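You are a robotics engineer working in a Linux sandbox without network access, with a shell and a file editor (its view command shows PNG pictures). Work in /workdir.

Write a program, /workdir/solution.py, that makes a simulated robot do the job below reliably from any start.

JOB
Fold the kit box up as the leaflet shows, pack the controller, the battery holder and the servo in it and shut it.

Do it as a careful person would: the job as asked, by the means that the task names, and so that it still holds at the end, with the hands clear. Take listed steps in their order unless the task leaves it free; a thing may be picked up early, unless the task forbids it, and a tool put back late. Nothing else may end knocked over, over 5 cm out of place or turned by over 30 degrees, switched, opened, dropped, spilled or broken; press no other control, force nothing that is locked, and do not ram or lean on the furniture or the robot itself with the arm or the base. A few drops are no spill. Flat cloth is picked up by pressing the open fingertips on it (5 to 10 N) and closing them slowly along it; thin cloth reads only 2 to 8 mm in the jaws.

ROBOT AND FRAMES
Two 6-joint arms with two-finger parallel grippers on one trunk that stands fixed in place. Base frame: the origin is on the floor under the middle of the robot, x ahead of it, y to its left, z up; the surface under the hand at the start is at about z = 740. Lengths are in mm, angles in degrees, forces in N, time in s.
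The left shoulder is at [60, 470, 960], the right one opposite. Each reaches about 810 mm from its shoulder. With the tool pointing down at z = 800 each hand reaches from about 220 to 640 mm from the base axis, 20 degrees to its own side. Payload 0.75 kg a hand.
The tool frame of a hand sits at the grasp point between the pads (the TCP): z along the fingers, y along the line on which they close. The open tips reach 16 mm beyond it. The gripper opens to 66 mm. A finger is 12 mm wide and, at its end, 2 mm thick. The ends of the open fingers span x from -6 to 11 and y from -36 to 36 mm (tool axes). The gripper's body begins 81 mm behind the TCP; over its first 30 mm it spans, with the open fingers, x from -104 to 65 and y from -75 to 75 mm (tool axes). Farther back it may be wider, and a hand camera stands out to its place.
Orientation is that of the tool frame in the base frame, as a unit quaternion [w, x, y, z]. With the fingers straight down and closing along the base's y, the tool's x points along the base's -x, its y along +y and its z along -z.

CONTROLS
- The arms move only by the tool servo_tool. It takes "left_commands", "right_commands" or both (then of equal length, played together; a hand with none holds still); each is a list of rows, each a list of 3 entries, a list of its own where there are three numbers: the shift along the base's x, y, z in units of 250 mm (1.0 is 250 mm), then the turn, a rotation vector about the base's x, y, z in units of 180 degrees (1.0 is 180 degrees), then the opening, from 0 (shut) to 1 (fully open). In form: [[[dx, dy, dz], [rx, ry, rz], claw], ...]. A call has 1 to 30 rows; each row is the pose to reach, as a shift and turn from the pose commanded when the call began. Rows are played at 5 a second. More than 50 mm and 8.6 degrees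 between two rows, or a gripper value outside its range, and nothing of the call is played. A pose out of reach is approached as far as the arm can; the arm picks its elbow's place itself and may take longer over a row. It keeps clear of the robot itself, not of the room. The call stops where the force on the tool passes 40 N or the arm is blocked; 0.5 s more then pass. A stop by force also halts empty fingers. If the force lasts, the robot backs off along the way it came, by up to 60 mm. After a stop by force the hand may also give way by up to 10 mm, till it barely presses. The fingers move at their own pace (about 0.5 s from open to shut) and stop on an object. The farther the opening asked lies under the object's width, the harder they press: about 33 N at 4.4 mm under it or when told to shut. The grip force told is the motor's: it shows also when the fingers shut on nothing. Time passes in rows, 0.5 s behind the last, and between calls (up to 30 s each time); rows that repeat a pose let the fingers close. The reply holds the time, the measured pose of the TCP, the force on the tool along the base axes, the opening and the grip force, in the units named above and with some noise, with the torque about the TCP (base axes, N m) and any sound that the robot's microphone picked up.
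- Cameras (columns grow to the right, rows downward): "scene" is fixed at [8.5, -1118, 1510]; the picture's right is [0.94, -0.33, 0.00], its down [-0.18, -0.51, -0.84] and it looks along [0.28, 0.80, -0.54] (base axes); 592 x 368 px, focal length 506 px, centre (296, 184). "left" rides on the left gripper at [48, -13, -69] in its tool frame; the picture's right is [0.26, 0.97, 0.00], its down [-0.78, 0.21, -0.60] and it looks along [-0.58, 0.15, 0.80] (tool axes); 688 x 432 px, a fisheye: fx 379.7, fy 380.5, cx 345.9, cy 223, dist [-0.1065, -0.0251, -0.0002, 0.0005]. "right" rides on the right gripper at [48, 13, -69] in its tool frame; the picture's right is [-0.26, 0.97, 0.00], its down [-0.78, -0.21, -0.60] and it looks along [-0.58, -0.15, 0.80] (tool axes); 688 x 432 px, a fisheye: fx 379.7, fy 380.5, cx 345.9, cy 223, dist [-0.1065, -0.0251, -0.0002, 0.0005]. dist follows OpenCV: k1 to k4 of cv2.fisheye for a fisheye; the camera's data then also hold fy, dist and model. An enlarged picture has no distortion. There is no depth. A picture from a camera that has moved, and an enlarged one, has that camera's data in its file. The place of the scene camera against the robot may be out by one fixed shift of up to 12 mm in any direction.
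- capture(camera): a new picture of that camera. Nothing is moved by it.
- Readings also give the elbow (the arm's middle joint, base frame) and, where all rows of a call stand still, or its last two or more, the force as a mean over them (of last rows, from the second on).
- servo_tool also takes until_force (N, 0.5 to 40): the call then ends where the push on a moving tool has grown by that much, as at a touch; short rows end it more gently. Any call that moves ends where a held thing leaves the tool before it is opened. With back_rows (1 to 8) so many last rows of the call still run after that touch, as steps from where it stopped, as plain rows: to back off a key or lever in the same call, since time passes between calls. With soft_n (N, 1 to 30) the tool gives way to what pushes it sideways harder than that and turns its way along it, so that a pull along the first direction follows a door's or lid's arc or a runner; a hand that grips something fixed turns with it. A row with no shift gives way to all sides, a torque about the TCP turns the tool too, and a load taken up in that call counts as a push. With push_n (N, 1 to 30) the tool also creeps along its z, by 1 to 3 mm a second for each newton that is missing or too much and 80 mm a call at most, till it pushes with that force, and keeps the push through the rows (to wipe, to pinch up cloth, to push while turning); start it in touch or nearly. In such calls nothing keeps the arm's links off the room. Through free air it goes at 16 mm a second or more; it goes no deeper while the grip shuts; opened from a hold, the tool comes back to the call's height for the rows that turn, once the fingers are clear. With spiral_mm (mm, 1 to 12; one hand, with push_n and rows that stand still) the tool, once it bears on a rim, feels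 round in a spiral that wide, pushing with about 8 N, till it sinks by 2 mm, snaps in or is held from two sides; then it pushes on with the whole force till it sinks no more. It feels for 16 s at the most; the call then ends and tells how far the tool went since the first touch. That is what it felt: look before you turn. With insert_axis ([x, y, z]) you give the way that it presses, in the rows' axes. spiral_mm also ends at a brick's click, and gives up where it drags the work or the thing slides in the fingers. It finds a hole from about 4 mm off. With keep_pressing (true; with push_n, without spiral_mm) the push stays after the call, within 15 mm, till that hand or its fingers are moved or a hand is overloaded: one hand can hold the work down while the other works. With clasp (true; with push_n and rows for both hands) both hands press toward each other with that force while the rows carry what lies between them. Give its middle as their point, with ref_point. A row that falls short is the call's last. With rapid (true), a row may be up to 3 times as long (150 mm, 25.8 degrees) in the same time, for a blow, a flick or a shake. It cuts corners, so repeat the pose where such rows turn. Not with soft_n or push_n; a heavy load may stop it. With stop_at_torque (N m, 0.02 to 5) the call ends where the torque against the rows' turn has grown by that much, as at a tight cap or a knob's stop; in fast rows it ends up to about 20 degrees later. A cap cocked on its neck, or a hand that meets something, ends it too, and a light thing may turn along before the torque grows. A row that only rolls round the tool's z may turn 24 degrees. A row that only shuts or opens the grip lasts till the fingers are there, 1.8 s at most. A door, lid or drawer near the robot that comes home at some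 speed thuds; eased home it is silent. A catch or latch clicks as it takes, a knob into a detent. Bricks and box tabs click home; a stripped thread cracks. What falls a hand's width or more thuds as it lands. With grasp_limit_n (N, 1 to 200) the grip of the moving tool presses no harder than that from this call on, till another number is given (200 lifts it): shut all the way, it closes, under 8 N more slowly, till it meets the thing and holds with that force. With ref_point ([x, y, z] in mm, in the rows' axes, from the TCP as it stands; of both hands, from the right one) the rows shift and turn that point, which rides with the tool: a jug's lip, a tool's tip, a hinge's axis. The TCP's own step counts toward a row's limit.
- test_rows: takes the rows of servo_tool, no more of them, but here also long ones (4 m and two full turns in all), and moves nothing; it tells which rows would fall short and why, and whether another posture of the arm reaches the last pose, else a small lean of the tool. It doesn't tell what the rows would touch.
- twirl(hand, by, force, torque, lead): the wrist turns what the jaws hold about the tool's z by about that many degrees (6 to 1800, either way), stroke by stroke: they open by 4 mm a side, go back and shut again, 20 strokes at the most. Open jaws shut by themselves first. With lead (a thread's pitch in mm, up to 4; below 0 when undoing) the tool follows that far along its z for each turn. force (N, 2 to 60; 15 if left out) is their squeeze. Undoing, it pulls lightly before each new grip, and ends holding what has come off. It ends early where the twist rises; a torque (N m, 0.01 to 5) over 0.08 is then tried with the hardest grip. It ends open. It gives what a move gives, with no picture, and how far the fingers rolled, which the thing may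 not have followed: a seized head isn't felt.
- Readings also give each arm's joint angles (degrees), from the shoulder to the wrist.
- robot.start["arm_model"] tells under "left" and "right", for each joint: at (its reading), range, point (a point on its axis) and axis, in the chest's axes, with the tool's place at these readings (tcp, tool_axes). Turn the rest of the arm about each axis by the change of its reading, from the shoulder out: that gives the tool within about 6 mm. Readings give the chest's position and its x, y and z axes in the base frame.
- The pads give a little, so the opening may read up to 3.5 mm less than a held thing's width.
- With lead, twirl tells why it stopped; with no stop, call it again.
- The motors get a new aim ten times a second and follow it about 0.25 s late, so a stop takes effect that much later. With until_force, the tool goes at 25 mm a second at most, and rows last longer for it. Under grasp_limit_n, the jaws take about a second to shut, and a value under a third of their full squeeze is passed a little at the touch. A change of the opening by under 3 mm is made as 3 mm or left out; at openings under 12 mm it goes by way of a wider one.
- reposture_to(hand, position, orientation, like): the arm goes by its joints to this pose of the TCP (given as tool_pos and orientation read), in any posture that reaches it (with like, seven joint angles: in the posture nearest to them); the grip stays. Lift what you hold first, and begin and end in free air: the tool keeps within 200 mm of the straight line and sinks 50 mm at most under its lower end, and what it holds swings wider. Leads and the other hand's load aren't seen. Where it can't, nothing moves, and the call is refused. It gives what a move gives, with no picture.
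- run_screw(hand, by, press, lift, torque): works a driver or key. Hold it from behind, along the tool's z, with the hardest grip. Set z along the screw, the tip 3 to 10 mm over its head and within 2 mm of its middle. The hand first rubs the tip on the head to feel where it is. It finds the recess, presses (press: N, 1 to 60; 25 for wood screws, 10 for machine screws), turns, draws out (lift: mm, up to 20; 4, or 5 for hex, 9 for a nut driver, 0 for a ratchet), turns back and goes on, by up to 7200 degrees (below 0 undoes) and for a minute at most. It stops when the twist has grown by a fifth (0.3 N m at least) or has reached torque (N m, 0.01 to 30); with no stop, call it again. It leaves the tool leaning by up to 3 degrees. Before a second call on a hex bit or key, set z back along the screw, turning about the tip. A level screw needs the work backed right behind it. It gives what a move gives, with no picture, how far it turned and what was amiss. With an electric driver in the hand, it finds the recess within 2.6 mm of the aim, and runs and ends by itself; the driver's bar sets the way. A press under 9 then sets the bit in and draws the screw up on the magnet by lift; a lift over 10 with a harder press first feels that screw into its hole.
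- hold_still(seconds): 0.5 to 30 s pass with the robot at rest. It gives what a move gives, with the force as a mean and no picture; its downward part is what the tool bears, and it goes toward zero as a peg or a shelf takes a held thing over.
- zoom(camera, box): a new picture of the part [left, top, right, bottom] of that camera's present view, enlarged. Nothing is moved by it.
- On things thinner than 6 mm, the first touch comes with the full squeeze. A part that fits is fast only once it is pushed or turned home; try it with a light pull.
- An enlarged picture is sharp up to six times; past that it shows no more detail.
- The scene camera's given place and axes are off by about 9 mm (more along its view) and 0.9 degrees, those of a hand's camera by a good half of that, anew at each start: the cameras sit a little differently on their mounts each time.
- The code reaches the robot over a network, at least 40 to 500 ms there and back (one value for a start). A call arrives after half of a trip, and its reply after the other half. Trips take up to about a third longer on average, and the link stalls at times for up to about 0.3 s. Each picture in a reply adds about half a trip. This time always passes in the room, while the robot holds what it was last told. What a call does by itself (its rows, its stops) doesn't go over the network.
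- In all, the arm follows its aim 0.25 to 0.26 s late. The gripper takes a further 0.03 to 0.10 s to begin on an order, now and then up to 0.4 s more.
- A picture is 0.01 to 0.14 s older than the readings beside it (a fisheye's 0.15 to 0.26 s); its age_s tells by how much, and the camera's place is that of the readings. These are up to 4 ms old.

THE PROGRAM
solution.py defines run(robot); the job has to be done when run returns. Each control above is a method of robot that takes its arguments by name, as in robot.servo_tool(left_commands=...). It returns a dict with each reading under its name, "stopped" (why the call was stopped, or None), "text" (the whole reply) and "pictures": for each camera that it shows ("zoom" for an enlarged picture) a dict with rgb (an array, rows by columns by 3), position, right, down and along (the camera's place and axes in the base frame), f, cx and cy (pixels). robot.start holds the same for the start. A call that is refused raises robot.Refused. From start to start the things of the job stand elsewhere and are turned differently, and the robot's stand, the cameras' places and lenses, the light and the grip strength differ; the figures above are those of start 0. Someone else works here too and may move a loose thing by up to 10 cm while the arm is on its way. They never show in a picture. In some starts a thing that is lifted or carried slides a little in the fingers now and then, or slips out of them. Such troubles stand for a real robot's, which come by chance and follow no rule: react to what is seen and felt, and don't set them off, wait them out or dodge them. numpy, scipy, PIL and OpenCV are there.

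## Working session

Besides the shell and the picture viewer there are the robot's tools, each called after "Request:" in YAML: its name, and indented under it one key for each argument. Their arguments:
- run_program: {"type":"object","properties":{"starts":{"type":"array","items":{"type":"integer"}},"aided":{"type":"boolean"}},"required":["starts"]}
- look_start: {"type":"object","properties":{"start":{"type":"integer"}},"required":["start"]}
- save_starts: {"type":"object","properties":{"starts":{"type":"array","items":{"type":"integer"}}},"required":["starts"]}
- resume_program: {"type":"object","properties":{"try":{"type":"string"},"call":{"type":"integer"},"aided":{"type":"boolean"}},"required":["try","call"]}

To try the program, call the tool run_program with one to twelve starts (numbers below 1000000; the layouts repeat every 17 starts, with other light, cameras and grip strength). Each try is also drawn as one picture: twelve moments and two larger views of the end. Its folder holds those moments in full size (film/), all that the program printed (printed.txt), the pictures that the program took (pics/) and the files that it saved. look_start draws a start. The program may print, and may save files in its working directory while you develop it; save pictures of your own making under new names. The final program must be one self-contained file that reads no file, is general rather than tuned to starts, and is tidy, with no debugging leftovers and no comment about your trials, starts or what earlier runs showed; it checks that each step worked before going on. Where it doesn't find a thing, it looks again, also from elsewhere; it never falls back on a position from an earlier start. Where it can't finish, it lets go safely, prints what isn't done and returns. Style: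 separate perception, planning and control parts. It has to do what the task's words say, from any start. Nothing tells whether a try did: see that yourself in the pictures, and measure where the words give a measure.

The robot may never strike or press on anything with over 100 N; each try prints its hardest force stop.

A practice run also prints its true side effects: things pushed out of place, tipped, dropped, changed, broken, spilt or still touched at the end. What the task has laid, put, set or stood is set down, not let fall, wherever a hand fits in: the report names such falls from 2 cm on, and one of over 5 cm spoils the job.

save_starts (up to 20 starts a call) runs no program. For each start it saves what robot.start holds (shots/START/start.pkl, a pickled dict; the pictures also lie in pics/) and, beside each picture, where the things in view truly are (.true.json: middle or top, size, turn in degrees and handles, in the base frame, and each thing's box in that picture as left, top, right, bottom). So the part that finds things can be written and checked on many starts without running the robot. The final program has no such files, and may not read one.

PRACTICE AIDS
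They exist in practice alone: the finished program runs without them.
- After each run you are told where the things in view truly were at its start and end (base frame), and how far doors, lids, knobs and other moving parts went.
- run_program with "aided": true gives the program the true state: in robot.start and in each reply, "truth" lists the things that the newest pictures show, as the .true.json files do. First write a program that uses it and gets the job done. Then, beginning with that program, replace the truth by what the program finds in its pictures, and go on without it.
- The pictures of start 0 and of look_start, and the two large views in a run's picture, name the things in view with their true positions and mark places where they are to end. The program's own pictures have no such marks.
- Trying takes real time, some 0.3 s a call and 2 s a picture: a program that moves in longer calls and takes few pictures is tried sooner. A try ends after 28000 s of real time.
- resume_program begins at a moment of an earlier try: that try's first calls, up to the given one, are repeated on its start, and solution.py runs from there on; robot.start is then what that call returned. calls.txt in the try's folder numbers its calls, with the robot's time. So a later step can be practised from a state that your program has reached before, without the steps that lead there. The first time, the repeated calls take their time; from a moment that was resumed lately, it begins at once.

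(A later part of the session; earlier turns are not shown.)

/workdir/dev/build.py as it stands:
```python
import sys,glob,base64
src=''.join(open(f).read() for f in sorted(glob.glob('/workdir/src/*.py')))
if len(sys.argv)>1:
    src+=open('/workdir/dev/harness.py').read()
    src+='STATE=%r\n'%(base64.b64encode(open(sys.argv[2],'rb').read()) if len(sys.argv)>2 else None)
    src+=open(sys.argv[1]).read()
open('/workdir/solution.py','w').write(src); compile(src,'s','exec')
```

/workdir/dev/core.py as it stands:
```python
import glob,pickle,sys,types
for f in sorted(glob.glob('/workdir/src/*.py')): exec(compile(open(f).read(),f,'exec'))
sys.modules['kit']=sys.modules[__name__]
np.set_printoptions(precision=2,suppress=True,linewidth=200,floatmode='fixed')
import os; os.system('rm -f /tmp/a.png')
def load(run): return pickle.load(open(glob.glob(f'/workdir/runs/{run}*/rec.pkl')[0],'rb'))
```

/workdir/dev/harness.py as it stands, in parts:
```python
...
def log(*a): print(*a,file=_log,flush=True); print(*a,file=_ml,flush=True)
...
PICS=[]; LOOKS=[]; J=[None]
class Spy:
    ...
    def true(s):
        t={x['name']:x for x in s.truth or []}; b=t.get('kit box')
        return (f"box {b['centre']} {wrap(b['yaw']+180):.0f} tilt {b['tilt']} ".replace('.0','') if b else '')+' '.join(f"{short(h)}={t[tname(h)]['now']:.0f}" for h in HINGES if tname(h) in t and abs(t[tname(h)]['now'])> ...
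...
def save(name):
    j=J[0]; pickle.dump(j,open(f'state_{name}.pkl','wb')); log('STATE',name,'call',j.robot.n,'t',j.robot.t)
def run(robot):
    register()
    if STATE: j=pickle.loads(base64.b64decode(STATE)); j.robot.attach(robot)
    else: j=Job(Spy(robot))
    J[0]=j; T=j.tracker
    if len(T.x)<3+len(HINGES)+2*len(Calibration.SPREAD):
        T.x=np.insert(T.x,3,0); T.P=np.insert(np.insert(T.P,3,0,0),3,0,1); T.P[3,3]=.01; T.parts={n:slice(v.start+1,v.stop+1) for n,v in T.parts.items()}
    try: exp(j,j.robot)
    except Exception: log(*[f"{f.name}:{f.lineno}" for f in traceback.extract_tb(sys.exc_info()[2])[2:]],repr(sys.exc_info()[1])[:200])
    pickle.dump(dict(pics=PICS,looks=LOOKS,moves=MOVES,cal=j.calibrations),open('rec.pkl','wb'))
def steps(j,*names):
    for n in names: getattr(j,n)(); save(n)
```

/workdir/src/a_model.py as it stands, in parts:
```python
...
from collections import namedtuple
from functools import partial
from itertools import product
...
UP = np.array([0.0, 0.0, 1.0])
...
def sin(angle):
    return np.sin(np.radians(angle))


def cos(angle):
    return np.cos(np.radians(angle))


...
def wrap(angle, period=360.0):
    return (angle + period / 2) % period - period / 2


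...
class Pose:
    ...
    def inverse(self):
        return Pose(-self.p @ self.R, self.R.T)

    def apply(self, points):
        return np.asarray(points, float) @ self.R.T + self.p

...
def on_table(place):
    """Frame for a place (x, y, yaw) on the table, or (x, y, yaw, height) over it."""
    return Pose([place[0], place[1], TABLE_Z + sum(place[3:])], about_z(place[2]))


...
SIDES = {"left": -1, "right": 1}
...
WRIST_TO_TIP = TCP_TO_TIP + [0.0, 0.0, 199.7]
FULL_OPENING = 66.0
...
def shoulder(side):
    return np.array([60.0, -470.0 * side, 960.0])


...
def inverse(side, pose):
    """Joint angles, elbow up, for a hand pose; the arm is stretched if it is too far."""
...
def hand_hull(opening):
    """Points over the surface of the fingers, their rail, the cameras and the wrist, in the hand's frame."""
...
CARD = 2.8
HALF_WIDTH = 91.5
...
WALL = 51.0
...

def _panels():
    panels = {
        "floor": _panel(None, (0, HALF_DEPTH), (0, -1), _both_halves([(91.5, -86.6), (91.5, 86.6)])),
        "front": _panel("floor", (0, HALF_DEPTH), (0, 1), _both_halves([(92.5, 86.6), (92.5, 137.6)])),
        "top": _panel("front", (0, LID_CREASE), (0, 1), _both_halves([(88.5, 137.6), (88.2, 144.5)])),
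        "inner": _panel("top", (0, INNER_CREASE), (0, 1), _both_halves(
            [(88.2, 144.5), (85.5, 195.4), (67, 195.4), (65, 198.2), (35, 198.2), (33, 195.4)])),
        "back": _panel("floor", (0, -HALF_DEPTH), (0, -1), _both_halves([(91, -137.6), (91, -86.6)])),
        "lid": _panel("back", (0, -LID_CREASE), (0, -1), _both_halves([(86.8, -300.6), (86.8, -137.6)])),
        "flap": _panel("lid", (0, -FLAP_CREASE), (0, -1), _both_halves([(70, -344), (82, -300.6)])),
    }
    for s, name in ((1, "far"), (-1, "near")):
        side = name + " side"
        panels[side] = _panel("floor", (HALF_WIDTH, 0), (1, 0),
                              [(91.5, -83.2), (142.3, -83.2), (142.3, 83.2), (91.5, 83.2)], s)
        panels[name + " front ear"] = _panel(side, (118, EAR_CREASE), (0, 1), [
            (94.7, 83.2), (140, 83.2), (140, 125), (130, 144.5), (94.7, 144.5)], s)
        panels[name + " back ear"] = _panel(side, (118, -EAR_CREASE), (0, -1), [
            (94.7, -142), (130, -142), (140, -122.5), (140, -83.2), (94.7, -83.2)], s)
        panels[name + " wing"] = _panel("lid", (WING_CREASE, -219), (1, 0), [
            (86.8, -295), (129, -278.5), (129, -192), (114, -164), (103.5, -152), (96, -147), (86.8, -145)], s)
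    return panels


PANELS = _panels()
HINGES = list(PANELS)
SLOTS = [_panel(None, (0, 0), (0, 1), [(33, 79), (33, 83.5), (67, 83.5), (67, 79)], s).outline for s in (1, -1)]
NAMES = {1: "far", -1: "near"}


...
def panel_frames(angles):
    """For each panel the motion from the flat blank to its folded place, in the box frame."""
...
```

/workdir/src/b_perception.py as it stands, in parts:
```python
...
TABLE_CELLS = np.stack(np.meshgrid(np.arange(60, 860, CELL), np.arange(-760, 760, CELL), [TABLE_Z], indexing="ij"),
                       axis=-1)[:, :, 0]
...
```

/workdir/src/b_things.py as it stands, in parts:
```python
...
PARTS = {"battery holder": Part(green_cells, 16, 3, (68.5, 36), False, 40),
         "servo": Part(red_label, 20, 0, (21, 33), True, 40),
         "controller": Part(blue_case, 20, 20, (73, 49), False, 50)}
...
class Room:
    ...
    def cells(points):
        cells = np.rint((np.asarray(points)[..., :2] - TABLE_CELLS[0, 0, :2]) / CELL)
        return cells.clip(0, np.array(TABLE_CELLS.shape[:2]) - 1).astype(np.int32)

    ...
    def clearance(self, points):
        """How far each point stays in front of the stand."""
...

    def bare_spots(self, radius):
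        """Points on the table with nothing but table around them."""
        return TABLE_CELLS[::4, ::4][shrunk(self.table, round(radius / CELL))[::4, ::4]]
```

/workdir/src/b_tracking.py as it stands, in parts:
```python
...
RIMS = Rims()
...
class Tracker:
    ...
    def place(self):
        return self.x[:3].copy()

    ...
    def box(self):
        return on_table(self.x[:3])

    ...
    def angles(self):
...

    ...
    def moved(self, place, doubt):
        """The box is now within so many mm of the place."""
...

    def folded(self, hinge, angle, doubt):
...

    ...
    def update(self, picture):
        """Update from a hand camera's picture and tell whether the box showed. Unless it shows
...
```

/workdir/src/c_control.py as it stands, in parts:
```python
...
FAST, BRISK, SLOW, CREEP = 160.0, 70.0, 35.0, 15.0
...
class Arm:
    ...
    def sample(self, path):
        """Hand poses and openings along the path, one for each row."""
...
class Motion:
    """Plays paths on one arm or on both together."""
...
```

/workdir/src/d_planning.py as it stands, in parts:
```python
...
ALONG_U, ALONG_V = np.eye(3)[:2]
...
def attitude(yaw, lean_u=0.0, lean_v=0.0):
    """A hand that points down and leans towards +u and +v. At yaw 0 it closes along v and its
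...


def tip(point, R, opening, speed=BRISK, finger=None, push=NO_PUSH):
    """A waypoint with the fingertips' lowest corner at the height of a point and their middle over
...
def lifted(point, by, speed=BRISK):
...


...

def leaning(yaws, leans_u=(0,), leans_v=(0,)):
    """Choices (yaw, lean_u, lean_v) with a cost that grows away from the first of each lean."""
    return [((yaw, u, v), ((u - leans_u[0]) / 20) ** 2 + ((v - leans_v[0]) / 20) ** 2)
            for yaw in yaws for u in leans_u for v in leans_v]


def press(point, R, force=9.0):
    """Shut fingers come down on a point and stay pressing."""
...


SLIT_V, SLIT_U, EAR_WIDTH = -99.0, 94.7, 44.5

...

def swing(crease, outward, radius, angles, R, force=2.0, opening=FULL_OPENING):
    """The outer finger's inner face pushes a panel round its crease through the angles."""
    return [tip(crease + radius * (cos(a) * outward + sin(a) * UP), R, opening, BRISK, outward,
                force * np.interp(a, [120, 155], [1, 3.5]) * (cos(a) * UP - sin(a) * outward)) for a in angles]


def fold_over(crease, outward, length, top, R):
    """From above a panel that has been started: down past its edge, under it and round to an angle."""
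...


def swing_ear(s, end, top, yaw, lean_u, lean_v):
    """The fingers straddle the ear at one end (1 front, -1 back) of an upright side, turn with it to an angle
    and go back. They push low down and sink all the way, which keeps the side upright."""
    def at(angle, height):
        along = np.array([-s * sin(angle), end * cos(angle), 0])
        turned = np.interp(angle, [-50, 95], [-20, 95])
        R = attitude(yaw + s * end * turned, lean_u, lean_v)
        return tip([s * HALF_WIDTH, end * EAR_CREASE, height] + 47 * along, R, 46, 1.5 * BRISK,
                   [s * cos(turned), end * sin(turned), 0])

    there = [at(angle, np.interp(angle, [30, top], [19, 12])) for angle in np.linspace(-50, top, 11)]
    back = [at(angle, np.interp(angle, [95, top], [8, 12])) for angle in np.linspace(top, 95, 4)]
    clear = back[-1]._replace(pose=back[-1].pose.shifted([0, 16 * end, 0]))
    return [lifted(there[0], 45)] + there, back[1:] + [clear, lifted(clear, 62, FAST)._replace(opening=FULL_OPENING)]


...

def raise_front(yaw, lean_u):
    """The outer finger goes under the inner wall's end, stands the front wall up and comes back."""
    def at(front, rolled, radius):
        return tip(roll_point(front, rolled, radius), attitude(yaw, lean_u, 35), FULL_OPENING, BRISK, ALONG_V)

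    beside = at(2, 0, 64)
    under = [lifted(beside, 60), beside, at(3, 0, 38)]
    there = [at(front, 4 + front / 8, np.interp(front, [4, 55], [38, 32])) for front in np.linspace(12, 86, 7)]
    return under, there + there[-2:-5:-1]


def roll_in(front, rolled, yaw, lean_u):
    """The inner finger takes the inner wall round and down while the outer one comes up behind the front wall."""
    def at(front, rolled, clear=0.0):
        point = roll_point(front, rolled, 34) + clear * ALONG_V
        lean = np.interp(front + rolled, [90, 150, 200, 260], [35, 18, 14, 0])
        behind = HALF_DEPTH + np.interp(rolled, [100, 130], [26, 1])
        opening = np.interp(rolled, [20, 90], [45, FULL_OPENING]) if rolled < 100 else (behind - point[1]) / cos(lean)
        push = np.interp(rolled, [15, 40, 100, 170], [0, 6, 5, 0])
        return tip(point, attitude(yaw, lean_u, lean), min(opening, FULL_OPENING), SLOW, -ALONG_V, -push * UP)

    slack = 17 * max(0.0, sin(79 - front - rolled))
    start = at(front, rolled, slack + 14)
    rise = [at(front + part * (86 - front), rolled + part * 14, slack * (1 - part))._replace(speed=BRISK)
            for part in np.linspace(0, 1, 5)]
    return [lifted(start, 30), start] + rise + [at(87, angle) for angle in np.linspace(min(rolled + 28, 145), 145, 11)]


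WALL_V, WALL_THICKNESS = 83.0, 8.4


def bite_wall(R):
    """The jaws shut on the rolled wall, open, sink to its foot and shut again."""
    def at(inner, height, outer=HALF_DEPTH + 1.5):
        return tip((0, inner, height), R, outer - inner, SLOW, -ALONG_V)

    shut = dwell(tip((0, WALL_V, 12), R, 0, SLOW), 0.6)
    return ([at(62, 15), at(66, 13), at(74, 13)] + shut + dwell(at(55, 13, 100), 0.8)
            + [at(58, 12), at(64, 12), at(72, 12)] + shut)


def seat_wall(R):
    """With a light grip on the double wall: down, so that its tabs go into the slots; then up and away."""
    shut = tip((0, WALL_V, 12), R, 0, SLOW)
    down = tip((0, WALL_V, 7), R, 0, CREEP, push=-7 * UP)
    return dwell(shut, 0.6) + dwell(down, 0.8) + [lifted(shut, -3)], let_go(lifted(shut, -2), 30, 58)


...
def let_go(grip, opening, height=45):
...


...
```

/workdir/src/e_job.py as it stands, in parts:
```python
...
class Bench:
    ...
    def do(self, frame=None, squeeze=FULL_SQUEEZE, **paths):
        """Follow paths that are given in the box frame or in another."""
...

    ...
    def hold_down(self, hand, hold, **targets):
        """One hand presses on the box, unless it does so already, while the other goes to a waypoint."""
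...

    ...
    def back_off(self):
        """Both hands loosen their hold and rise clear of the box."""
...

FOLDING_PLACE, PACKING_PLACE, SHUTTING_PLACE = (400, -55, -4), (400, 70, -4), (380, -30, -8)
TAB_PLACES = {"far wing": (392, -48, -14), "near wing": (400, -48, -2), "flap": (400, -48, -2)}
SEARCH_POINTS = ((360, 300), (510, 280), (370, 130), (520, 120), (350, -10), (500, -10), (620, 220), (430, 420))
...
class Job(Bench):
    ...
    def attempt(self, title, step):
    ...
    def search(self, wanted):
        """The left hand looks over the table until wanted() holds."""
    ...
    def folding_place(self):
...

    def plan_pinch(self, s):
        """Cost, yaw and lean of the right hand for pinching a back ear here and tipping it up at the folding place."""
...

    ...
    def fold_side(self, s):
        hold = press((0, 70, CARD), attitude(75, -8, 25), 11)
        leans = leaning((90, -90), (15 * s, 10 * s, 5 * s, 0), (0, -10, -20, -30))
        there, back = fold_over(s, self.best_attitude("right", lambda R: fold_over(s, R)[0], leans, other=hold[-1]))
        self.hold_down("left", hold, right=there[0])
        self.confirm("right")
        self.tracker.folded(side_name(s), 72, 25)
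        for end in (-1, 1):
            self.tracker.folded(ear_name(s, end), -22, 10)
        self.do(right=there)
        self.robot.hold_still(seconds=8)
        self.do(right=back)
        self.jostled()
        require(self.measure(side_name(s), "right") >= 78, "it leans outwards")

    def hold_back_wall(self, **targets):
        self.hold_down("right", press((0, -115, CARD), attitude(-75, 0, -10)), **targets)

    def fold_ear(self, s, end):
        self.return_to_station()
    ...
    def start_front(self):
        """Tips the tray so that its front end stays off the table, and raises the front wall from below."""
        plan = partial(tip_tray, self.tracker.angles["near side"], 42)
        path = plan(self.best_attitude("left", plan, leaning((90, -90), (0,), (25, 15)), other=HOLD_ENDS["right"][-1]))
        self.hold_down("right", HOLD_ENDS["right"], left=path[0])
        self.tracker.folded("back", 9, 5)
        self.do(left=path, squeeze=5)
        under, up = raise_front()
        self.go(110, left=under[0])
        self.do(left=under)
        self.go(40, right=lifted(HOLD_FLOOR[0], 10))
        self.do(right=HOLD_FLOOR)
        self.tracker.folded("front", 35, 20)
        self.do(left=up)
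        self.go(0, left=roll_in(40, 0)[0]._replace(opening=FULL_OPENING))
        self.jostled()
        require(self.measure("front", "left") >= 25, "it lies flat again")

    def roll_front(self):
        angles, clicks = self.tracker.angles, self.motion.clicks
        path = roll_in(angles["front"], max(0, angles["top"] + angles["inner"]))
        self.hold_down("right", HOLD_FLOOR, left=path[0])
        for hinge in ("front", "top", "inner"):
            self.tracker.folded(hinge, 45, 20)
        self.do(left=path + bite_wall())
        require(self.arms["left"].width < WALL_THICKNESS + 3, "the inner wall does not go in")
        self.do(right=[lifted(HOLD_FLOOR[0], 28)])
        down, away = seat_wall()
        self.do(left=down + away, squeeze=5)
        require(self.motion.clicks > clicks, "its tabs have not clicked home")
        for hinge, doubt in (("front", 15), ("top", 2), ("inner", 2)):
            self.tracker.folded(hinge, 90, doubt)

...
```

```bash
cd /workdir && python3 - <<'E'
s=open('src/d_planning.py').read()
a=s.index('def swing(crease'); b=s.index('def swing_ear')
s=s[:a]+'''def fold_over(s, R):
    """The outer finger goes down past the edge of a side that has been started, and pushes it far over,
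    so that it springs back to upright; then the finger comes back with it."""
    crease, outward = np.array([s * HALF_WIDTH, -50, 2]), s * ALONG_U

    def at(angle, force):
        return tip(crease + 43 * (cos(angle) * outward + sin(angle) * UP), R, FULL_OPENING, BRISK, outward,
                   force * (cos(angle) * UP - sin(angle) * outward))

    beside = [tip(crease + (WALL + 6) * outward + height * UP, R, FULL_OPENING, finger=outward) for height in (55, 3)]
    there = [at(angle, np.interp(angle, [120, 155], [2, 7])) for angle in np.linspace(12, 157 + 2 * s, 10)]
    back = [at(angle, 0) for angle in np.linspace(130, 76, 4)]
    return beside + there, back + [lifted(back[-1], 25)]


'''+s[b:]
s=s.replace('def raise_front(yaw, lean_u):','def raise_front():').replace('attitude(yaw, lean_u, 35), FULL','attitude(0, 0, 35), FULL')
s=s.replace('def roll_in(front, rolled, yaw, lean_u):','def roll_in(front, rolled):').replace('attitude(yaw, lean_u, lean), min(opening','attitude(0, -10, lean), min(opening')
s=s.replace('''WALL_V, WALL_THICKNESS = 83.0, 8.4
''','''WALL_V, WALL_THICKNESS = 83.0, 8.4
ACROSS_WALL = attitude(0, -10, 0)
SQUARE_WALL = press((0, WALL_V, 54), ACROSS_WALL, 14)
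''')
s=s.replace('def bite_wall(R):','def bite_wall():').replace('def seat_wall(R):','def seat_wall():')
s=s.replace('tip((0, inner, height), R,','tip((0, inner, height), ACROSS_WALL,').replace('tip((0, WALL_V, 12), R,','tip((0, WALL_V, 12), ACROSS_WALL,').replace('tip((0, WALL_V, 7), R,','tip((0, WALL_V, 7), ACROSS_WALL,')
s=s.replace('[lifted(shut, -3)], let_go(','[lifted(shut, -3)] + let_go(')
s=s.replace('''SLIT_V, SLIT_U,''','''HOLD_ENDS = {"left": press((0, 115, CARD), attitude(75, -8, 20)), "right": press((0, -115, CARD), attitude(-75, 0, -10))}
HOLD_FLOOR = {"left": press((0, 70, CARD), attitude(75, -8, 25), 11), "right": press((0, -30, CARD), attitude(-80, 0, -30), 12)}
SLIT_V, SLIT_U,''')
open('src/d_planning.py','w').write(s)

s=open('src/a_model.py').read()
s=s.replace("from functools","from contextlib import suppress\nfrom functools")
s=s.replace('''def _panels():''','''ACROSS = {1: "far", -1: "near"}


def side_name(s):
    return ACROSS[s] + " side"


def ear_name(s, end):
    return ACROSS[s] + (" front ear" if end > 0 else " back ear")


def _panels():''')
s=s.replace('''    for s, name in ((1, "far"), (-1, "near")):
        side = name + " side"''','''    for s, name in ACROSS.items():
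        side = side_name(s)''').replace('panels[name + " front ear"]','panels[ear_name(s, 1)]').replace('panels[name + " back ear"]','panels[ear_name(s, -1)]')
s=s.replace('NAMES = {1: "far", -1: "near"}\n','TRAY_HINGES = [name for name in HINGES if name.endswith(("front", "top", "inner", "side", "ear"))]\n')
open('src/a_model.py','w').write(s)

s=open('src/b_things.py').read()
s=s.replace('''    def bare_spots''','''    def has_shown(self, points):
        """Whether most of the table round each of the points has been seen."""
        return (cv2.blur(np.float32(self.table | self.pale), (45, 45))[tuple(self.cells(points).T)] > 0.8).all()

    def bare_spots''')
open('src/b_things.py','w').write(s)

s=open('src/e_job.py').read()
s=s.replace('NAMES','ACROSS').replace('''    def hold_back_wall(self, **targets):
        self.hold_down("right", press((0, -115, CARD), attitude(-75, 0, -10)), **targets)

''','').replace('HOLD_FLOOR','HOLD_FLOOR["right"]').replace('hold = press((0, 70, CARD), attitude(75, -8, 25), 11)','hold = HOLD_FLOOR["left"]')
s=s.replace('''        down, away = seat_wall()
        self.do(left=down + away, squeeze=5)''','''        self.do(left=seat_wall(), squeeze=5)''')
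s+='''

def run(robot):
    job = Job(robot)
    steps = job.steps()
    while steps and job.attempt(*steps[0]):
        del steps[0]
    job.back_off()
    print("Not done: " + "; ".join(title for title, _ in steps) if steps else "The box is folded, packed and shut.")
'''
open('src/e_job.py','w').write(s)

s=open('dev/harness.py').read()
s=s[:s.index('def steps(j')]+'''def todo(j,a=0,b=99,retry=False):
    for k,(title,step) in list(enumerate(j.steps()))[a:b]:
        log('##',k,title)
        if retry: assert j.attempt(title,step)
        else: step()
        save(str(k+1))
    log('END',j.robot.true())
_scan=Job.scan
def _sc(s,picture):
    seen=_scan(s,picture); t={x['name']:x for x in s.robot.truth or []}
    if seen: print(f'[{s.robot.n}] scan',*[f"{n[:4]}{p[:3].round().astype(int)}"+('/%d,%d,%d'%(*t[n]['centre'][:2],wrap(t[n]['yaw']+90*(n=='servo'),180)) if n in t else '') for n,p in seen.items()],file=_ml,flush=True)
    return seen
Job.scan=_sc
'''
open('dev/harness.py','w').write(s)
E
cat > dev/dry2.py <<'E'
# offline dry run of the whole job: python3 dry2.py [-v] starts...
from core import *
import core,inspect,json,time
V='-v' in sys.argv
def box_points(j):
    fr=panel_frames(j.tracker.angles); names=list(PANELS)
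    return j.tracker.box.apply(np.vstack([fr[n].apply(RIMS.points[RIMS.panel==k]) for k,n in enumerate(names)])),np.concatenate([[n]*(RIMS.panel==k).sum() for k,n in enumerate(names)])
def play(s,paths,free=False,**o):
    sm={n:a.sample(paths[n]) if n in paths else [(a.goal,a.opening,a.push)] for n,a in s.arms.items()}; N=max(map(len,sm.values())); o=''; pts={}; T[0]+=N/5+.8+.4*free; warn=False
    bp,bn=box_points(j); tree=cKDTree(bp); s.clicks+=1
    for n,v in sm.items():
        a=s.arms[n]; pts[n]=[p.apply(hand_hull(g)) for p,g,_ in v]
        if n not in paths: continue
        reach=max(np.linalg.norm(p.apply(-WRIST_TO_TIP)-shoulder(SIDES[n])) for p,g,_ in v); Q=np.array([inverse(a.side,p) for p,g,_ in v]); P=np.vstack(pts[n])
        plat=np.maximum(P[:,0]-172,np.abs(P[:,2]-800)-32).min(); body=np.vstack([p[56:] for p in pts[n]]); d,i=tree.query(body)
        w=''
        if reach>(585 if free else 550): w+=' REACH'
        if Q[:,4].min()<18: w+=f' q5={Q[:,4].min():.0f}'
        if Q[:,4].max()>118: w+=f' q5={Q[:,4].max():.0f}'
        if abs(Q[:,5]).max()>160: w+=f' q6={abs(Q[:,5]).max():.0f}'
        if len(Q)>1 and abs(np.diff(Q,axis=0)).max()>28: w+=f' JUMP {abs(np.diff(Q,axis=0)).max():.0f}'
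        if plat<20: w+=f' PLAT {plat:.0f}'
        if j.room.clearance(P).min()<0: w+=f' LEAF {j.room.clearance(P).min():.0f}'
        if body[:,2].min()<765: w+=f' TABLE {body[:,2].min()-740:.0f}'
        if d.min()<12: w+=f' BOX {bn[i[d.argmin()]]} {d.min():.0f}'
        o+=f' | {n[0]} {reach:.0f}'+w; warn|=bool(w)
        a.goal,a.opening,a.push=v[-1]; a.q=Q[-1]; a.width=44.5 if 40<a.opening<42 else max(a.opening,W[0])
    hh=min(cKDTree(pts['left'][min(k,len(pts['left'])-1)]).query(pts['right'][min(k,len(pts['right'])-1)])[0].min() for k in range(N))
    if hh<35: o+=f' HANDS {hh:.0f}'; warn=True
    f=[f for f in inspect.stack(0)[1:] if f.function not in('go','do','grip','hold_down','carry_box')][0]
    if V or warn: print(f' {T[0]:.0f}s {f.function}:{f.lineno}{o}')
core.Motion.play=play
class Dry(Job):
    def look(s,h): return True
    def picture(s,c): return None
    def measure(s,h,hand):
        a=s.tracker.angles[h]; a=18 if a<20 else 38 if a<40 else 82 if h=='flap' else 90; s.tracker.folded(h,a,1); return a
    def survey(s):
        s.tracker.moved(np.r_[TR['kit box']['centre'][:2],wrap(TR['kit box']['yaw']+180)],2); s.room.table[45:160,:290]=True; s.room.has_shown=lambda p:True
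        if k in LEAF:
            x,y,yaw=LEAF[k]; F=on_table((x,y,yaw)); pts=F.apply([(a,-96.5,0) for a in range(-220,221,2)]); s.room.foot[s.room.cells(pts)[:,1]]=pts[:,0]
        s.scan(None)
    def scan(s,p): s.parts.update(PT); return dict(PT)
    def view_part(s,name,place,grip):
        PT[name]=np.r_[place,0][:4]; return Job.view_part(s,name,place,grip)
    def grip(s,hand,path,width,*a):
        W[0]=width; return Job.grip(s,hand,path,width,*a)
    def carry_box(s,hand,grip,place):
        if V: print('   to',place)
        ST.append('%d,%d'%(place[0],place[2])); Job.carry_box(s,hand,grip,place)
    def choose(s,*a,**k):
        c=Job.choose(s,*a,**k)
        if V: print('      chose',np.array(c).round().astype(int))
        return c
LEAF=json.load(open('leaf.json')); LEAF={int(a):b for a,b in LEAF.items()}
for k in [int(a) for a in sys.argv[1:] if a!='-v']:
    S=pickle.load(open(f'/workdir/shots/{k}/start.pkl','rb')); TR={t['name']:t for f in glob.glob(f'/workdir/shots/{k}/pics/*.true.json') for t in json.load(open(f))['things']}
    PT={n:np.r_[TR[n]['centre'][:2],wrap(TR[n]['yaw']+90*(n=='servo'),180),0] for n in PARTS}; T=[0]; W=[3]; ST=[]
    class R:
        start=S
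        def hold_still(s,seconds): T[0]+=seconds
    j=Dry(R()); print('== start',k); t0=time.time()
    for title,step in j.steps():
        W[0]=3
        if V: print('##',title)
        step()
    print(f'  {T[0]:.0f}s stations',*ST,'cpu %.0f'%(time.time()-t0))
E
echo '{"14":[700,-183,-81],"15":[685,-209,-79]}' > dev/leaf.json; cd dev; python3 dry2.py -v 14 2>&1 | tr '\n' ';' | sed 's/;##/\n##/g; s/  */ /g'
```

```text
== start 14
## find the box
## get the battery holder out of the way; 4s move_part:242 | r 549; chose [0 0 0]; 6s view_part:232 | l 451; 9s move_part:250 | l 446; 11s move_part:253 | l 444; 12s move_part:259 | l 422; 13s move_part:261 | l 423; 15s view_part:232 | l 429
## get the servo out of the way
## get the controller out of the way; chose [ 0 -35 7]; 18s view_part:232 | l 521; 21s move_part:250 | l 556 REACH; 24s move_part:253 | l 555; 25s move_part:259 | l 481; 26s move_part:261 | l 481; 28s view_part:232 | l 487
## raise one side; 31s fetch_by_ear:319 | l 487 | r 508; 36s fetch_by_ear:322 | r 504; to [400.00 -55.00 -4.00]; 38s fetch_by_ear:324 | r 524; 43s start_side:334 | r 531 TABLE 23; chose [ 90 0 -30]; 45s fold_side:361 | l 488 | r 533; 46s fold_side:361 | l 486; 50s fold_side:366 | r 511; 60s fold_side:368 | r 474
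## raise the other side; 63s fetch_by_ear:319 | l 488 | r 460; 67s fetch_by_ear:322 | r 388; to [400.00 -55.00 -4.00]; 72s start_side:334 | r 500 TABLE 25; chose [-90 0 -10]; 76s fold_side:361 | l 488 | r 403; 78s fold_side:361 | l 486; 81s fold_side:366 | r 453; 92s fold_side:368 | r 450
## fold in the near back ear; chose [-90 10 -20]; 94s fold_ear:379 | l 488 | r 428; 96s fold_ear:379 | l 466; 100s fold_ear:382 | r 444; 108s fold_ear:384 | r 444
## fold in the far back ear; chose [ 90 -10 -20]; 111s fold_ear:379 | r 456; 116s fold_ear:382 | r 485; 124s fold_ear:384 | r 470
## fold in the near front ear; chose [90 10 30]; 127s fold_ear:379 | l 469 | r 436; 129s fold_ear:379 | r 420; 133s fold_ear:382 | l 508; 141s fold_ear:384 | l 508
## fold in the far front ear; chose [-90 -10 30]; 144s fold_ear:379 | l 529; 149s fold_ear:382 | l 546; 157s fold_ear:384 | l 533
## roll in the front wall; chose [90 0 25]; 160s start_front:406 | l 494; 168s start_front:408 | l 509; 171s start_front:410 | l 468; 174s start_front:411 | l 438; 176s start_front:412 | r 432; 177s start_front:413 | r 433; 182s start_front:415 | l 499; 184s start_front:416 | l 436; 185s roll_front:423 | l 384; 196s roll_front:426 | l 546 BOX inner 5 HANDS 17; 198s roll_front:428 | r 432 HANDS 26; 202s roll_front:429 | l 542 BOX inner 7 HANDS 26; 203s fold_front:394 | l 542 HANDS 27; 205s fold_front:395 | l 542 HANDS 26; 208s fold_front:396 | l 542 | r 433 HANDS 27
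## fold up the far wing; chose [ 0 -20 0]; 211s hold_front:109 | l 519; 213s hold_front:111 | l 519; to [392.00 -48.00 -14.00]; 215s tilt_tray:439 | l 516; 216s tilt_tray:441 | l 507 | r 370; chose [ 90 0 -20]; 218s fold_tab:461 | r 547; 223s fold_tab:464 | r 547;Traceback (most recent call last):; File "/workdir/dev/dry2.py", line 66, in <module>; step(); ~~~~^^; File "/workdir/src/e_job.py", line 465, in fold_tab; require(1 < self.arms["right"].width < 8, "the fingers have missed it"); ~~~~~~~^^^^^^^^^^^^^^^^^^^^^^^^^^^^^^^^^^^^^^^^^^^^^^^^^^^^^^^^^^^^^^^^; File "/workdir/src/e_job.py", line 158, in require; raise Failed(complaint);core.Failed: the fingers have missed it;
```

```bash
cd /workdir && python3 - <<'E'
s=open('src/d_planning.py').read()
s=s.replace('''def leaning(yaws, leans_u=(0,), leans_v=(0,)):''','''def leaning(yaws, leans_u=(0,), leans_v=(0,), slack_u=20):''').replace("((u - leans_u[0]) / 20)","((u - leans_u[0]) / slack_u)").replace("press((0, -30, CARD)","press((0, -35, CARD)")
open('src/d_planning.py','w').write(s)
s=open('src/e_job.py').read()
s=s.replace("5 * s, 0), (0, -10, -20, -30))","5 * s, 0), (0, -10, -20, -30), 6)")
open('src/e_job.py','w').write(s)
s=open('dev/dry2.py').read()
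s=s.replace("max(a.opening,W[0])","max(a.opening,W[0] if n=='left' else 3)")
open('dev/dry2.py','w').write(s)
E
cd dev; python3 dry2.py -v 14 2>&1 | tr '\n' ';' | sed 's/;##/\n##/g; s/  */ /g' | tail -7
```

```text
## fold up the far wing; chose [ 0 -20 0]; 211s hold_front:109 | l 519; 214s hold_front:111 | l 519; to [392.00 -48.00 -14.00]; 215s tilt_tray:439 | l 516; 217s tilt_tray:441 | l 507 | r 370; chose [ 90 0 -20]; 219s fold_tab:461 | r 547; 224s fold_tab:464 | r 547; chose [90 0 10]; 235s lower_tray:453 | l 507 | r 493 TABLE 25 BOX far wing 1
## fold up the near wing; to [400.00 -48.00 -2.00]; 237s tilt_tray:439 | l 511; 238s tilt_tray:441 | l 511 | r 455; chose [ 90 0 -10]; 241s fold_tab:461 | r 428; 246s fold_tab:464 | r 295; chose [90 0 0]; 257s lower_tray:453 | l 511 | r 454 BOX near wing 2
## fold up the flap; to [400.00 -48.00 -2.00]; 259s tilt_tray:441 | l 511 | r 345; chose [0 0 0]; 261s fold_tab:461 | r 381; 266s fold_tab:464 | r 381; chose [0 0 0]; 269s bend_flap:478 | r 484; 281s bend_flap:480 | r 475; 283s lower_tray:453 | l 511
## pack the battery holder; to [400.00 70.00 -4.00]; 286s pack:281 | l 511; 288s release_front:125 | l 419; 290s pack:283 | l 434 | r 408; chose [180 0 0]; 292s view_part:232 | l 430; 295s move_part:250 | l 425; 298s move_part:253 | l 484; 300s move_part:259 | l 480; 301s move_part:261 | l 480; 303s view_part:232 | l 496
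## pack the servo; 306s pack:283 | l 488; chose [0 0 0]; 308s view_part:232 | l 411; 311s move_part:250 | l 305; 315s move_part:253 | l 543; 316s move_part:259 | l 539; 317s move_part:261 | l 540; 319s view_part:232 | l 544
## pack the controller; 321s pack:283 | l 508; chose [0 0 0]; 324s view_part:232 | l 501; 327s move_part:250 | l 498; 331s move_part:253 | l 561; 332s move_part:259 | l 557 REACH; 334s move_part:261 | l 557 REACH; 336s view_part:232 | l 561
## shut the lid; chose [ 0 -10 0]; 338s hold_front:109 | l 525; 340s hold_front:111 | l 447; to [380.00 -30.00 -8.00]; 343s tilt_tray:439 | l 509; 345s tilt_tray:441 | l 509 | r 370; 348s shut_lid:497 | r 359; 349s shut_lid:499 | r 262; 352s lower_tray:453 | l 509 | r 423 BOX flap 6; 354s release_front:125 | l 512; 357s shut_lid:505 | l 507; 358s shut_lid:506 | l 454; 361s lower_lid:523 | r 458 BOX flap 1; 364s lower_lid:523 | r 464 BOX lid 1 HANDS 30; 366s shut_lid:509 | l 452 HANDS 33; 368s lower_lid:523 | r 465 BOX flap 1; 377s shut_lid:513 | r 466 BOX lid 1; 381s shut_lid:514 | l 515 | r 452 BOX flap 2; 381s stations 400,-4 400,-4 392,-14 400,-2 400,-2 400,-4 380,-8 cpu 4;
```

```bash
cd /workdir && sed -i 's/(400, 70, -4)/(400, 85, -4)/' src/e_job.py && cat > dev/exp.py <<'E'
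def exp(j,r):
    todo(j,0,1)
    j.search(lambda: len(j.parts) == len(PARTS) and j.room.has_shown(SEARCH_POINTS[:2])); save('s')
    log('station',j.folding_place(),[j.plan_pinch(s) for s in (1,-1)])
    log([(t['centre'],t['yaw']) for _,_,_,T in PICS for t in T if t['name']=='leaflet'][:1])
E
python3 dev/build.py dev/exp.py
```

```text
(no output)
```

Request:
run_program:
  starts: [7,6,10]
  aided: true

```text
start 7: the program ran to its end; ended at 15 s after 12 calls; force stops 0; side effects: none; picture: runs/065_start7/film.png
truly, at the start (base frame, mm): kit box middle [351.0, -104.0, 741.0], turned 157.0 degrees; controller middle [344.0, 179.0, 750.0], turned 138.0 degrees; kit box inside top [351.0, -106.0, 743.0], turned 157.0 degrees; battery holder middle [517.0, 268.0, 750.0], turned -95.0 degrees; servo middle [356.0, 290.0, 750.0], turned -73.0 degrees; kit box right side middle [244.0, -58.0, 741.0], turned to 0.0 degrees (shut 90.0, open 0.0); kit box right front ear middle [289.0, 45.0, 741.0], turned to -0.0 degrees (shut 90.0, open 0.0); kit box front wall middle [396.0, -1.0, 741.0], turned to -0.0 degrees (shut 90.0, open 0.0); kit box right back ear middle [200.0, -160.0, 741.0], turned to 0.0 degrees (shut 90.0, open 0.0); kit box wall top middle [407.0, 25.0, 741.0], turned to -0.0 degrees (shut 90.0, open 0.0); kit box back wall middle [307.0, -207.0, 741.0], turned to -0.0 degrees (shut 90.0, open 0.0); kit box inner wall middle [419.0, 51.0, 741.0], turned to -0.0 degrees (shut 90.0, open 0.0); kit box left side middle [459.0, -151.0, 741.0], turned to 0.0 degrees (shut 90.0, open 0.0); kit box left front ear middle [503.0, -47.0, 741.0], turned to -0.0 degrees (shut 90.0, open 0.0); kit box left back ear middle [414.0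, -253.0, 741.0], turned to 0.0 degrees (shut 90.0, open 0.0); kit box right lid wing middle [165.0, -266.0, 741.0], turned to 0.0 degrees (shut 90.0, open 0.0)
truly, at the end (base frame, mm): kit box middle [351.0, -104.0, 741.0], turned 157.0 degrees; controller middle [344.0, 179.0, 750.0], turned 138.0 degrees; kit box inside top [351.0, -106.0, 743.0], turned 157.0 degrees; battery holder middle [517.0, 268.0, 750.0], turned -95.0 degrees; servo middle [356.0, 290.0, 750.0], turned -73.0 degrees; kit box left lid wing middle [361.0, -351.0, 741.0], turned to 0.0 degrees (shut 90.0, open 0.0); kit box left back ear middle [414.0, -253.0, 741.0], turned to 0.0 degrees (shut 90.0, open 0.0); kit box lid middle [264.0, -305.0, 741.0], turned to 0.0 degrees (shut 90.0, open 0.0); kit box back wall middle [307.0, -207.0, 741.0], turned to -0.0 degrees (shut 90.0, open 0.0); kit box lid flap middle [224.0, -400.0, 741.0], turned to 0.0 degrees (shut 90.0, open 0.0); kit box left side middle [459.0, -151.0, 741.0], turned to 0.0 degrees (shut 90.0, open 0.0); kit box right lid wing middle [165.0, -266.0, 741.0], turned to 0.0 degrees (shut 90.0, open 0.0); kit box right back ear middle [200.0, -160.0, 741.0], turned to 0.0 degrees (shut 90.0, open 0.0); kit box right side middle [244.0, -58.0, 741.0], turned to 0.0 degrees (shut 90.0, open 0.0); kit box left front ear middle [503.0, -47.0, 741.0], turned to -0.0 degrees (shut 90.0, open 0.0); kit box front wall middle [396.0, -1.0, 741.0], turned to -0.0 degrees (shut 90.0, open 0.0)
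truly, parts that move: kit box right side turns from 90 (shut) to 0 (open) degrees: 0 at the start, 0 to 0 on the way, 0 at the end; kit box right front ear turns from 90 (shut) to 0 (open) degrees: -0 at the start, -0 to -0 on the way, -0 at the end; kit box front wall turns from 90 (shut) to 0 (open) degrees: -0 at the start, -0 to -0 on the way, -0 at the end; kit box right back ear turns from 90 (shut) to 0 (open) degrees: 0 at the start, 0 to 0 on the way, 0 at the end; kit box wall top turns from 90 (shut) to 0 (open) degrees: -0 at the start, -0 to -0 on the way, -0 at the end; kit box back wall turns from 90 (shut) to 0 (open) degrees: -0 at the start, -0 to -0 on the way, -0 at the end; kit box inner wall turns from 90 (shut) to 0 (open) degrees: -0 at the start, -0 to -0 on the way, -0 at the end; kit box left side turns from 90 (shut) to 0 (open) degrees: 0 at the start, 0 to 0 on the way, 0 at the end

start 6: the program ran to its end; ended at 15 s after 12 calls; force stops 0; side effects: none; picture: runs/065_start6/film.png
truly, at the start (base frame, mm): kit box middle [341.0, -151.0, 741.0], turned 161.0 degrees; controller middle [565.0, 149.0, 750.0], turned 47.0 degrees; kit box inside top [340.0, -153.0, 743.0], turned 161.0 degrees; battery holder middle [375.0, 138.0, 750.0], turned 76.0 degrees; servo middle [282.0, 304.0, 750.0], turned 141.0 degrees; kit box right side middle [230.0, -113.0, 741.0], turned to 0.0 degrees (shut 90.0, open 0.0); kit box back wall middle [304.0, -257.0, 741.0], turned to -0.0 degrees (shut 90.0, open 0.0); kit box front wall middle [377.0, -45.0, 741.0], turned to -0.0 degrees (shut 90.0, open 0.0); kit box left side middle [451.0, -190.0, 741.0], turned to 0.0 degrees (shut 90.0, open 0.0); kit box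 wall top middle [387.0, -18.0, 741.0], turned to -0.0 degrees (shut 90.0, open 0.0); kit box right back ear middle [193.0, -219.0, 741.0], turned to 0.0 degrees (shut 90.0, open 0.0); kit box right front ear middle [267.0, -7.0, 741.0], turned to -0.0 degrees (shut 90.0, open 0.0); kit box left back ear middle [415.0, -295.0, 741.0], turned to 0.0 degrees (shut 90.0, open 0.0); kit box inner wall middle [396.0, 9.0, 741.0], turned to -0.0 degrees (shut 90.0, open 0.0); kit box left front ear middle [488.0, -83.0, 741.0], turned to -0.0 degrees (shut 90.0, open 0.0); kit box lid middle [269.0, -358.0, 741.0], turned to -0.0 degrees (shut 90.0, open 0.0)
truly, at the end (base frame, mm): kit box middle [341.0, -151.0, 741.0], turned 161.0 degrees; controller middle [565.0, 149.0, 750.0], turned 47.0 degrees; kit box inside top [340.0, -153.0, 743.0], turned 161.0 degrees; battery holder middle [375.0, 138.0, 750.0], turned 76.0 degrees; servo middle [282.0, 304.0, 750.0], turned 141.0 degrees; kit box left back ear middle [415.0, -295.0, 741.0], turned to 0.0 degrees (shut 90.0, open 0.0); kit box left lid wing middle [369.0, -397.0, 741.0], turned to 0.0 degrees (shut 90.0, open 0.0); kit box back wall middle [304.0, -257.0, 741.0], turned to -0.0 degrees (shut 90.0, open 0.0); kit box lid middle [269.0, -358.0, 741.0], turned to -0.0 degrees (shut 90.0, open 0.0); kit box left side middle [451.0, -190.0, 741.0], turned to 0.0 degrees (shut 90.0, open 0.0); kit box lid flap middle [235.0, -455.0, 741.0], turned to 0.0 degrees (shut 90.0, open 0.0); kit box right back ear middle [193.0, -219.0, 741.0], turned to 0.0 degrees (shut 90.0, open 0.0); kit box right lid wing middle [167.0, -327.0, 741.0], turned to 0.0 degrees (shut 90.0, open 0.0); kit box right side middle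 [230.0, -113.0, 741.0], turned to 0.0 degrees (shut 90.0, open 0.0); kit box left front ear middle [488.0, -83.0, 741.0], turned to -0.0 degrees (shut 90.0, open 0.0); kit box front wall middle [377.0, -45.0, 741.0], turned to -0.0 degrees (shut 90.0, open 0.0)
truly, parts that move: kit box right side turns from 90 (shut) to 0 (open) degrees: 0 at the start, 0 to 0 on the way, 0 at the end; kit box back wall turns from 90 (shut) to 0 (open) degrees: -0 at the start, -0 to -0 on the way, -0 at the end; kit box front wall turns from 90 (shut) to 0 (open) degrees: -0 at the start, -0 to -0 on the way, -0 at the end; kit box left side turns from 90 (shut) to 0 (open) degrees: 0 at the start, 0 to 0 on the way, 0 at the end; kit box wall top turns from 90 (shut) to 0 (open) degrees: -0 at the start, -0 to -0 on the way, -0 at the end; kit box right back ear turns from 90 (shut) to 0 (open) degrees: 0 at the start, 0 to 0 on the way, 0 at the end; kit box right front ear turns from 90 (shut) to 0 (open) degrees: -0 at the start, -0 to -0 on the way, -0 at the end; kit box left back ear turns from 90 (shut) to 0 (open) degrees: 0 at the start, 0 to 0 on the way, 0 at the end

start 10: the program ran to its end; ended at 9 s after 10 calls; force stops 0; side effects: none; picture: runs/065_start10/film.png
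truly, at the start (base frame, mm): kit box middle [354.0, 13.0, 741.0], turned 163.0 degrees; controller middle [519.0, 284.0, 750.0], turned -27.0 degrees; kit box inside top [353.0, 12.0, 743.0], turned 163.0 degrees; battery holder middle [499.0, 377.0, 750.0], turned 14.0 degrees; servo middle [282.0, 243.0, 750.0], turned -48.0 degrees; kit box right side middle [241.0, 47.0, 741.0], turned to 0.0 degrees (shut 90.0, open 0.0); kit box back wall middle [321.0, -94.0, 741.0], turned to -0.0 degrees (shut 90.0, open 0.0); kit box right back ear middle [209.0, -60.0, 741.0], turned to 0.0 degrees (shut 90.0, open 0.0); kit box front wall middle [386.0, 121.0, 741.0], turned to -0.0 degrees (shut 90.0, open 0.0); kit box right front ear middle [274.0, 155.0, 741.0], turned to -0.0 degrees (shut 90.0, open 0.0); kit box left side middle [466.0, -20.0, 741.0], turned to 0.0 degrees (shut 90.0, open 0.0); kit box wall top middle [394.0, 149.0, 741.0], turned to -0.0 degrees (shut 90.0, open 0.0); kit box left back ear middle [434.0, -127.0, 741.0], turned to 0.0 degrees (shut 90.0, open 0.0); kit box lid middle [291.0, -197.0, 741.0], turned to 0.0 degrees (shut 90.0, open 0.0); kit box right lid wing middle [187.0, -169.0, 741.0], turned to 0.0 degrees (shut 90.0, open 0.0); kit box inner wall middle [402.0, 176.0, 741.0], turned to -0.0 degrees (shut 90.0, open 0.0)
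truly, at the end (base frame, mm): kit box middle [354.0, 13.0, 741.0], turned 163.0 degrees; controller middle [519.0, 284.0, 750.0], turned -27.0 degrees; kit box inside top [353.0, 12.0, 743.0], turned 163.0 degrees; battery holder middle [499.0, 377.0, 750.0], turned 14.0 degrees; servo middle [282.0, 243.0, 750.0], turned -48.0 degrees; kit box back wall middle [321.0, -94.0, 741.0], turned to -0.0 degrees (shut 90.0, open 0.0); kit box inner wall middle [402.0, 176.0, 741.0], turned to -0.0 degrees (shut 90.0, open 0.0); kit box wall top middle [394.0, 149.0, 741.0], turned to -0.0 degrees (shut 90.0, open 0.0); kit box left back ear middle [434.0, -127.0, 741.0], turned to 0.0 degrees (shut 90.0, open 0.0); kit box front wall middle [386.0, 121.0, 741.0], turned to -0.0 degrees (shut 90.0, open 0.0); kit box right front ear middle [274.0, 155.0, 741.0], turned to -0.0 degrees (shut 90.0, open 0.0); kit box left side middle [466.0, -20.0, 741.0], turned to 0.0 degrees (shut 90.0, open 0.0); kit box lid middle [291.0, -197.0, 741.0], turned to 0.0 degrees (shut 90.0, open 0.0); kit box left lid wing middle [392.0, -231.0, 741.0], turned to 0.0 degrees (shut 90.0, open 0.0); kit box right back ear middle [209.0, -60.0, 741.0], turned to 0.0 degrees (shut 90.0, open 0.0); kit box right side middle [241.0, 47.0, 741.0], turned to 0.0 degrees (shut 90.0, open 0.0)
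truly, parts that move: kit box right side turns from 90 (shut) to 0 (open) degrees: 0 at the start, 0 to 0 on the way, 0 at the end; kit box back wall turns from 90 (shut) to 0 (open) degrees: -0 at the start, -0 to -0 on the way, -0 at the end; kit box right back ear turns from 90 (shut) to 0 (open) degrees: 0 at the start, 0 to 0 on the way, 0 at the end; kit box front wall turns from 90 (shut) to 0 (open) degrees: -0 at the start, -0 to -0 on the way, -0 at the end; kit box right front ear turns from 90 (shut) to 0 (open) degrees: -0 at the start, -0 to -0 on the way, -0 at the end; kit box left side turns from 90 (shut) to 0 (open) degrees: 0 at the start, 0 to 0 on the way, 0 at the end; kit box wall top turns from 90 (shut) to 0 (open) degrees: -0 at the start, -0 to -0 on the way, -0 at the end; kit box left back ear turns from 90 (shut) to 0 (open) degrees: 0 at the start, 0 to 0 on the way, 0 at the end
```

```bash
cd /workdir && for s in 7 6 10; do grep -v '^  [0-9]' runs/065_start$s/moves.txt | sed 's/np.float64//g' | cut -c1-150; done; cat > dev/room2.py <<'E'
from core import *
import core
class Spy: pass
core.Spy=Spy
ims=[]
for f in sys.argv[1:]:
    j=pickle.load(open(glob.glob('/workdir/runs/'+f)[0],'rb')); R=j.room
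    v=np.zeros((*R.table.shape,3),np.uint8); v[R.pale]=200; v[R.table]=(60,60,160)
    v=cv2.resize(v,None,fx=2,fy=2,interpolation=cv2.INTER_NEAREST)
    px=lambda o:np.int32(np.c_[(o[:,1]+760)/2+.5,(o[:,0]-60)/2+.5])
    for B,c in ((j.tracker.box,(0,255,0)),(on_table(j.folding_place()),(255,255,0))):
        for n,pa in PANELS.items(): cv2.polylines(v,[px(B.apply(pa.outline))],True,c,1)
    for p in px(np.c_[R.foot,TABLE_CELLS[0,:,1]]): cv2.circle(v,tuple(map(int,p)),1,(0,255,255),-1)
    for p in j.parts.values(): cv2.circle(v,tuple(map(int,px(np.array([p]))[0])),20,(255,0,255),1)
    print(f,[(y,int(R.foot[(y+760)//4])) for y in range(-300,201,100)])
    ims.append(v[::-1,::-1][:,100:640])
cv2.imwrite('/tmp/a.png',np.hstack(ims))
E
cd dev; python3 room2.py 065_start{7,6,10}/state_s.pkl
```

```text
## 0 find the box
[3] look l ok 229 0.85 [ 344.8 -103.   -23.4] T351,-104,-23 
[4] look r ok 237 0.98 [ 346.9 -101.6  -23.6] T351,-104,-23 
[6] look l ok 294 0.86 [ 346.8 -101.5  -23.3] T351,-104,-23 
[7] look r ok 152 0.73 [ 346.  -102.1  -23.4] T351,-104,-23 
[9] look l ok 222 0.90 [ 345.9 -102.1  -23.4] T351,-104,-23 
[10] look r ok 207 0.91 [ 345.8 -102.4  -23.3] T351,-104,-23 
[10] scan batt[512 275  85]/517,268,85 serv[345 291  17]/356,290,17 cont[339 180 -42]/344,179,-42
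STATE 1 call 10 t 10.0
END box [351, -104, 741] -23 tilt 0 
[12] scan batt[503 271  85]/517,268,85 serv[340 291  17]/356,290,17
STATE s call 12 t 14.4
station [388. -55.   2.] [((7.012533232900272), 90, -10), ((163.96806997044564), 90, 0)]
[([640.0, -38.0, 873.0], -81.0)]
## 0 find the box
[3] look l ok 192 0.78 [ 340.4 -151.6  -19.4] T341,-151,-19 
[4] look r ok 225 0.97 [ 338.2 -149.1  -20.5] T341,-151,-19 
[6] look l ok 278 0.81 [ 337.4 -149.8  -19.8] T341,-151,-19 
[7] look r ok 131 0.66 [ 336.2 -150.6  -19.8] T341,-151,-19 
[9] look l ok 232 0.92 [ 336.  -150.8  -19.8] T341,-151,-19 
[10] look r ok 191 0.88 [ 335.9 -151.   -19.8] T341,-151,-19 
[10] scan batt[375 141  75]/375,138,76 cont[561 144  46]/565,149,47
[10] scan cont[563 145  47]/565,149,47
[10] scan batt[376 145  77]/375,138,76 cont[564 144  49]/565,149,47
STATE 1 call 10 t 10.2
END box [341, -151, 741] -19 tilt 0 
[12] scan serv[284 311  50]/282,304,51 cont[546 154  48]/565,149,47
STATE s call 12 t 14.9
station [396. -55.  -2.] [((5.711991425618129), 90, -10), ((165.50678821875866), 90, 0)]
[([651.0, -174.0, 873.0], -87.0)]
## 0 find the box
[3] look l ok 219 0.85 [352.9   8.5 -14. ] T354,13,-17 
[4] look r ok 222 0.97 [348.5  14.4 -16. ] T354,13,-17 
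[6] look l ok 273 0.75 [349.8  14.3 -16.5] T354,13,-17 
[7] look r ok 165 0.78 [347.9  14.  -16.8] T354,13,-17 
[9] look l ok 253 0.85 [347.9  14.  -16.7] T354,13,-17 
[10] look r ok 187 0.95 [347.6  13.4 -16.8] T354,13,-17 
[10] scan batt[501 378  14]/499,377,14
[10] scan cont[513 285 -27]/519,284,-27
[10] scan serv[270 238  41]/282,243,42
[10] scan cont[510 285 -27]/519,284,-27
[10] scan cont[513 286 -28]/519,284,-27
STATE 1 call 10 t 9.0
END box [354, 13, 741] -17 tilt 0 
STATE s call 10 t 9.0
station [400. -55.  -4.] [((5.211455952003062), 90, -10), ((125.6473586308175), 90, 0)]
[([666.0, -9.0, 873.0], -93.0)]
065_start7/state_s.pkl [(-300, 2000), (-200, 576), (-100, 556), (0, 536), (100, 528), (200, 2000)]
065_start6/state_s.pkl [(-300, 560), (-200, 556), (-100, 552), (0, 548), (100, 2000), (200, 2000)]
065_start10/state_s.pkl [(-300, 2000), (-200, 560), (-100, 564), (0, 572), (100, 576), (200, 580)]
```

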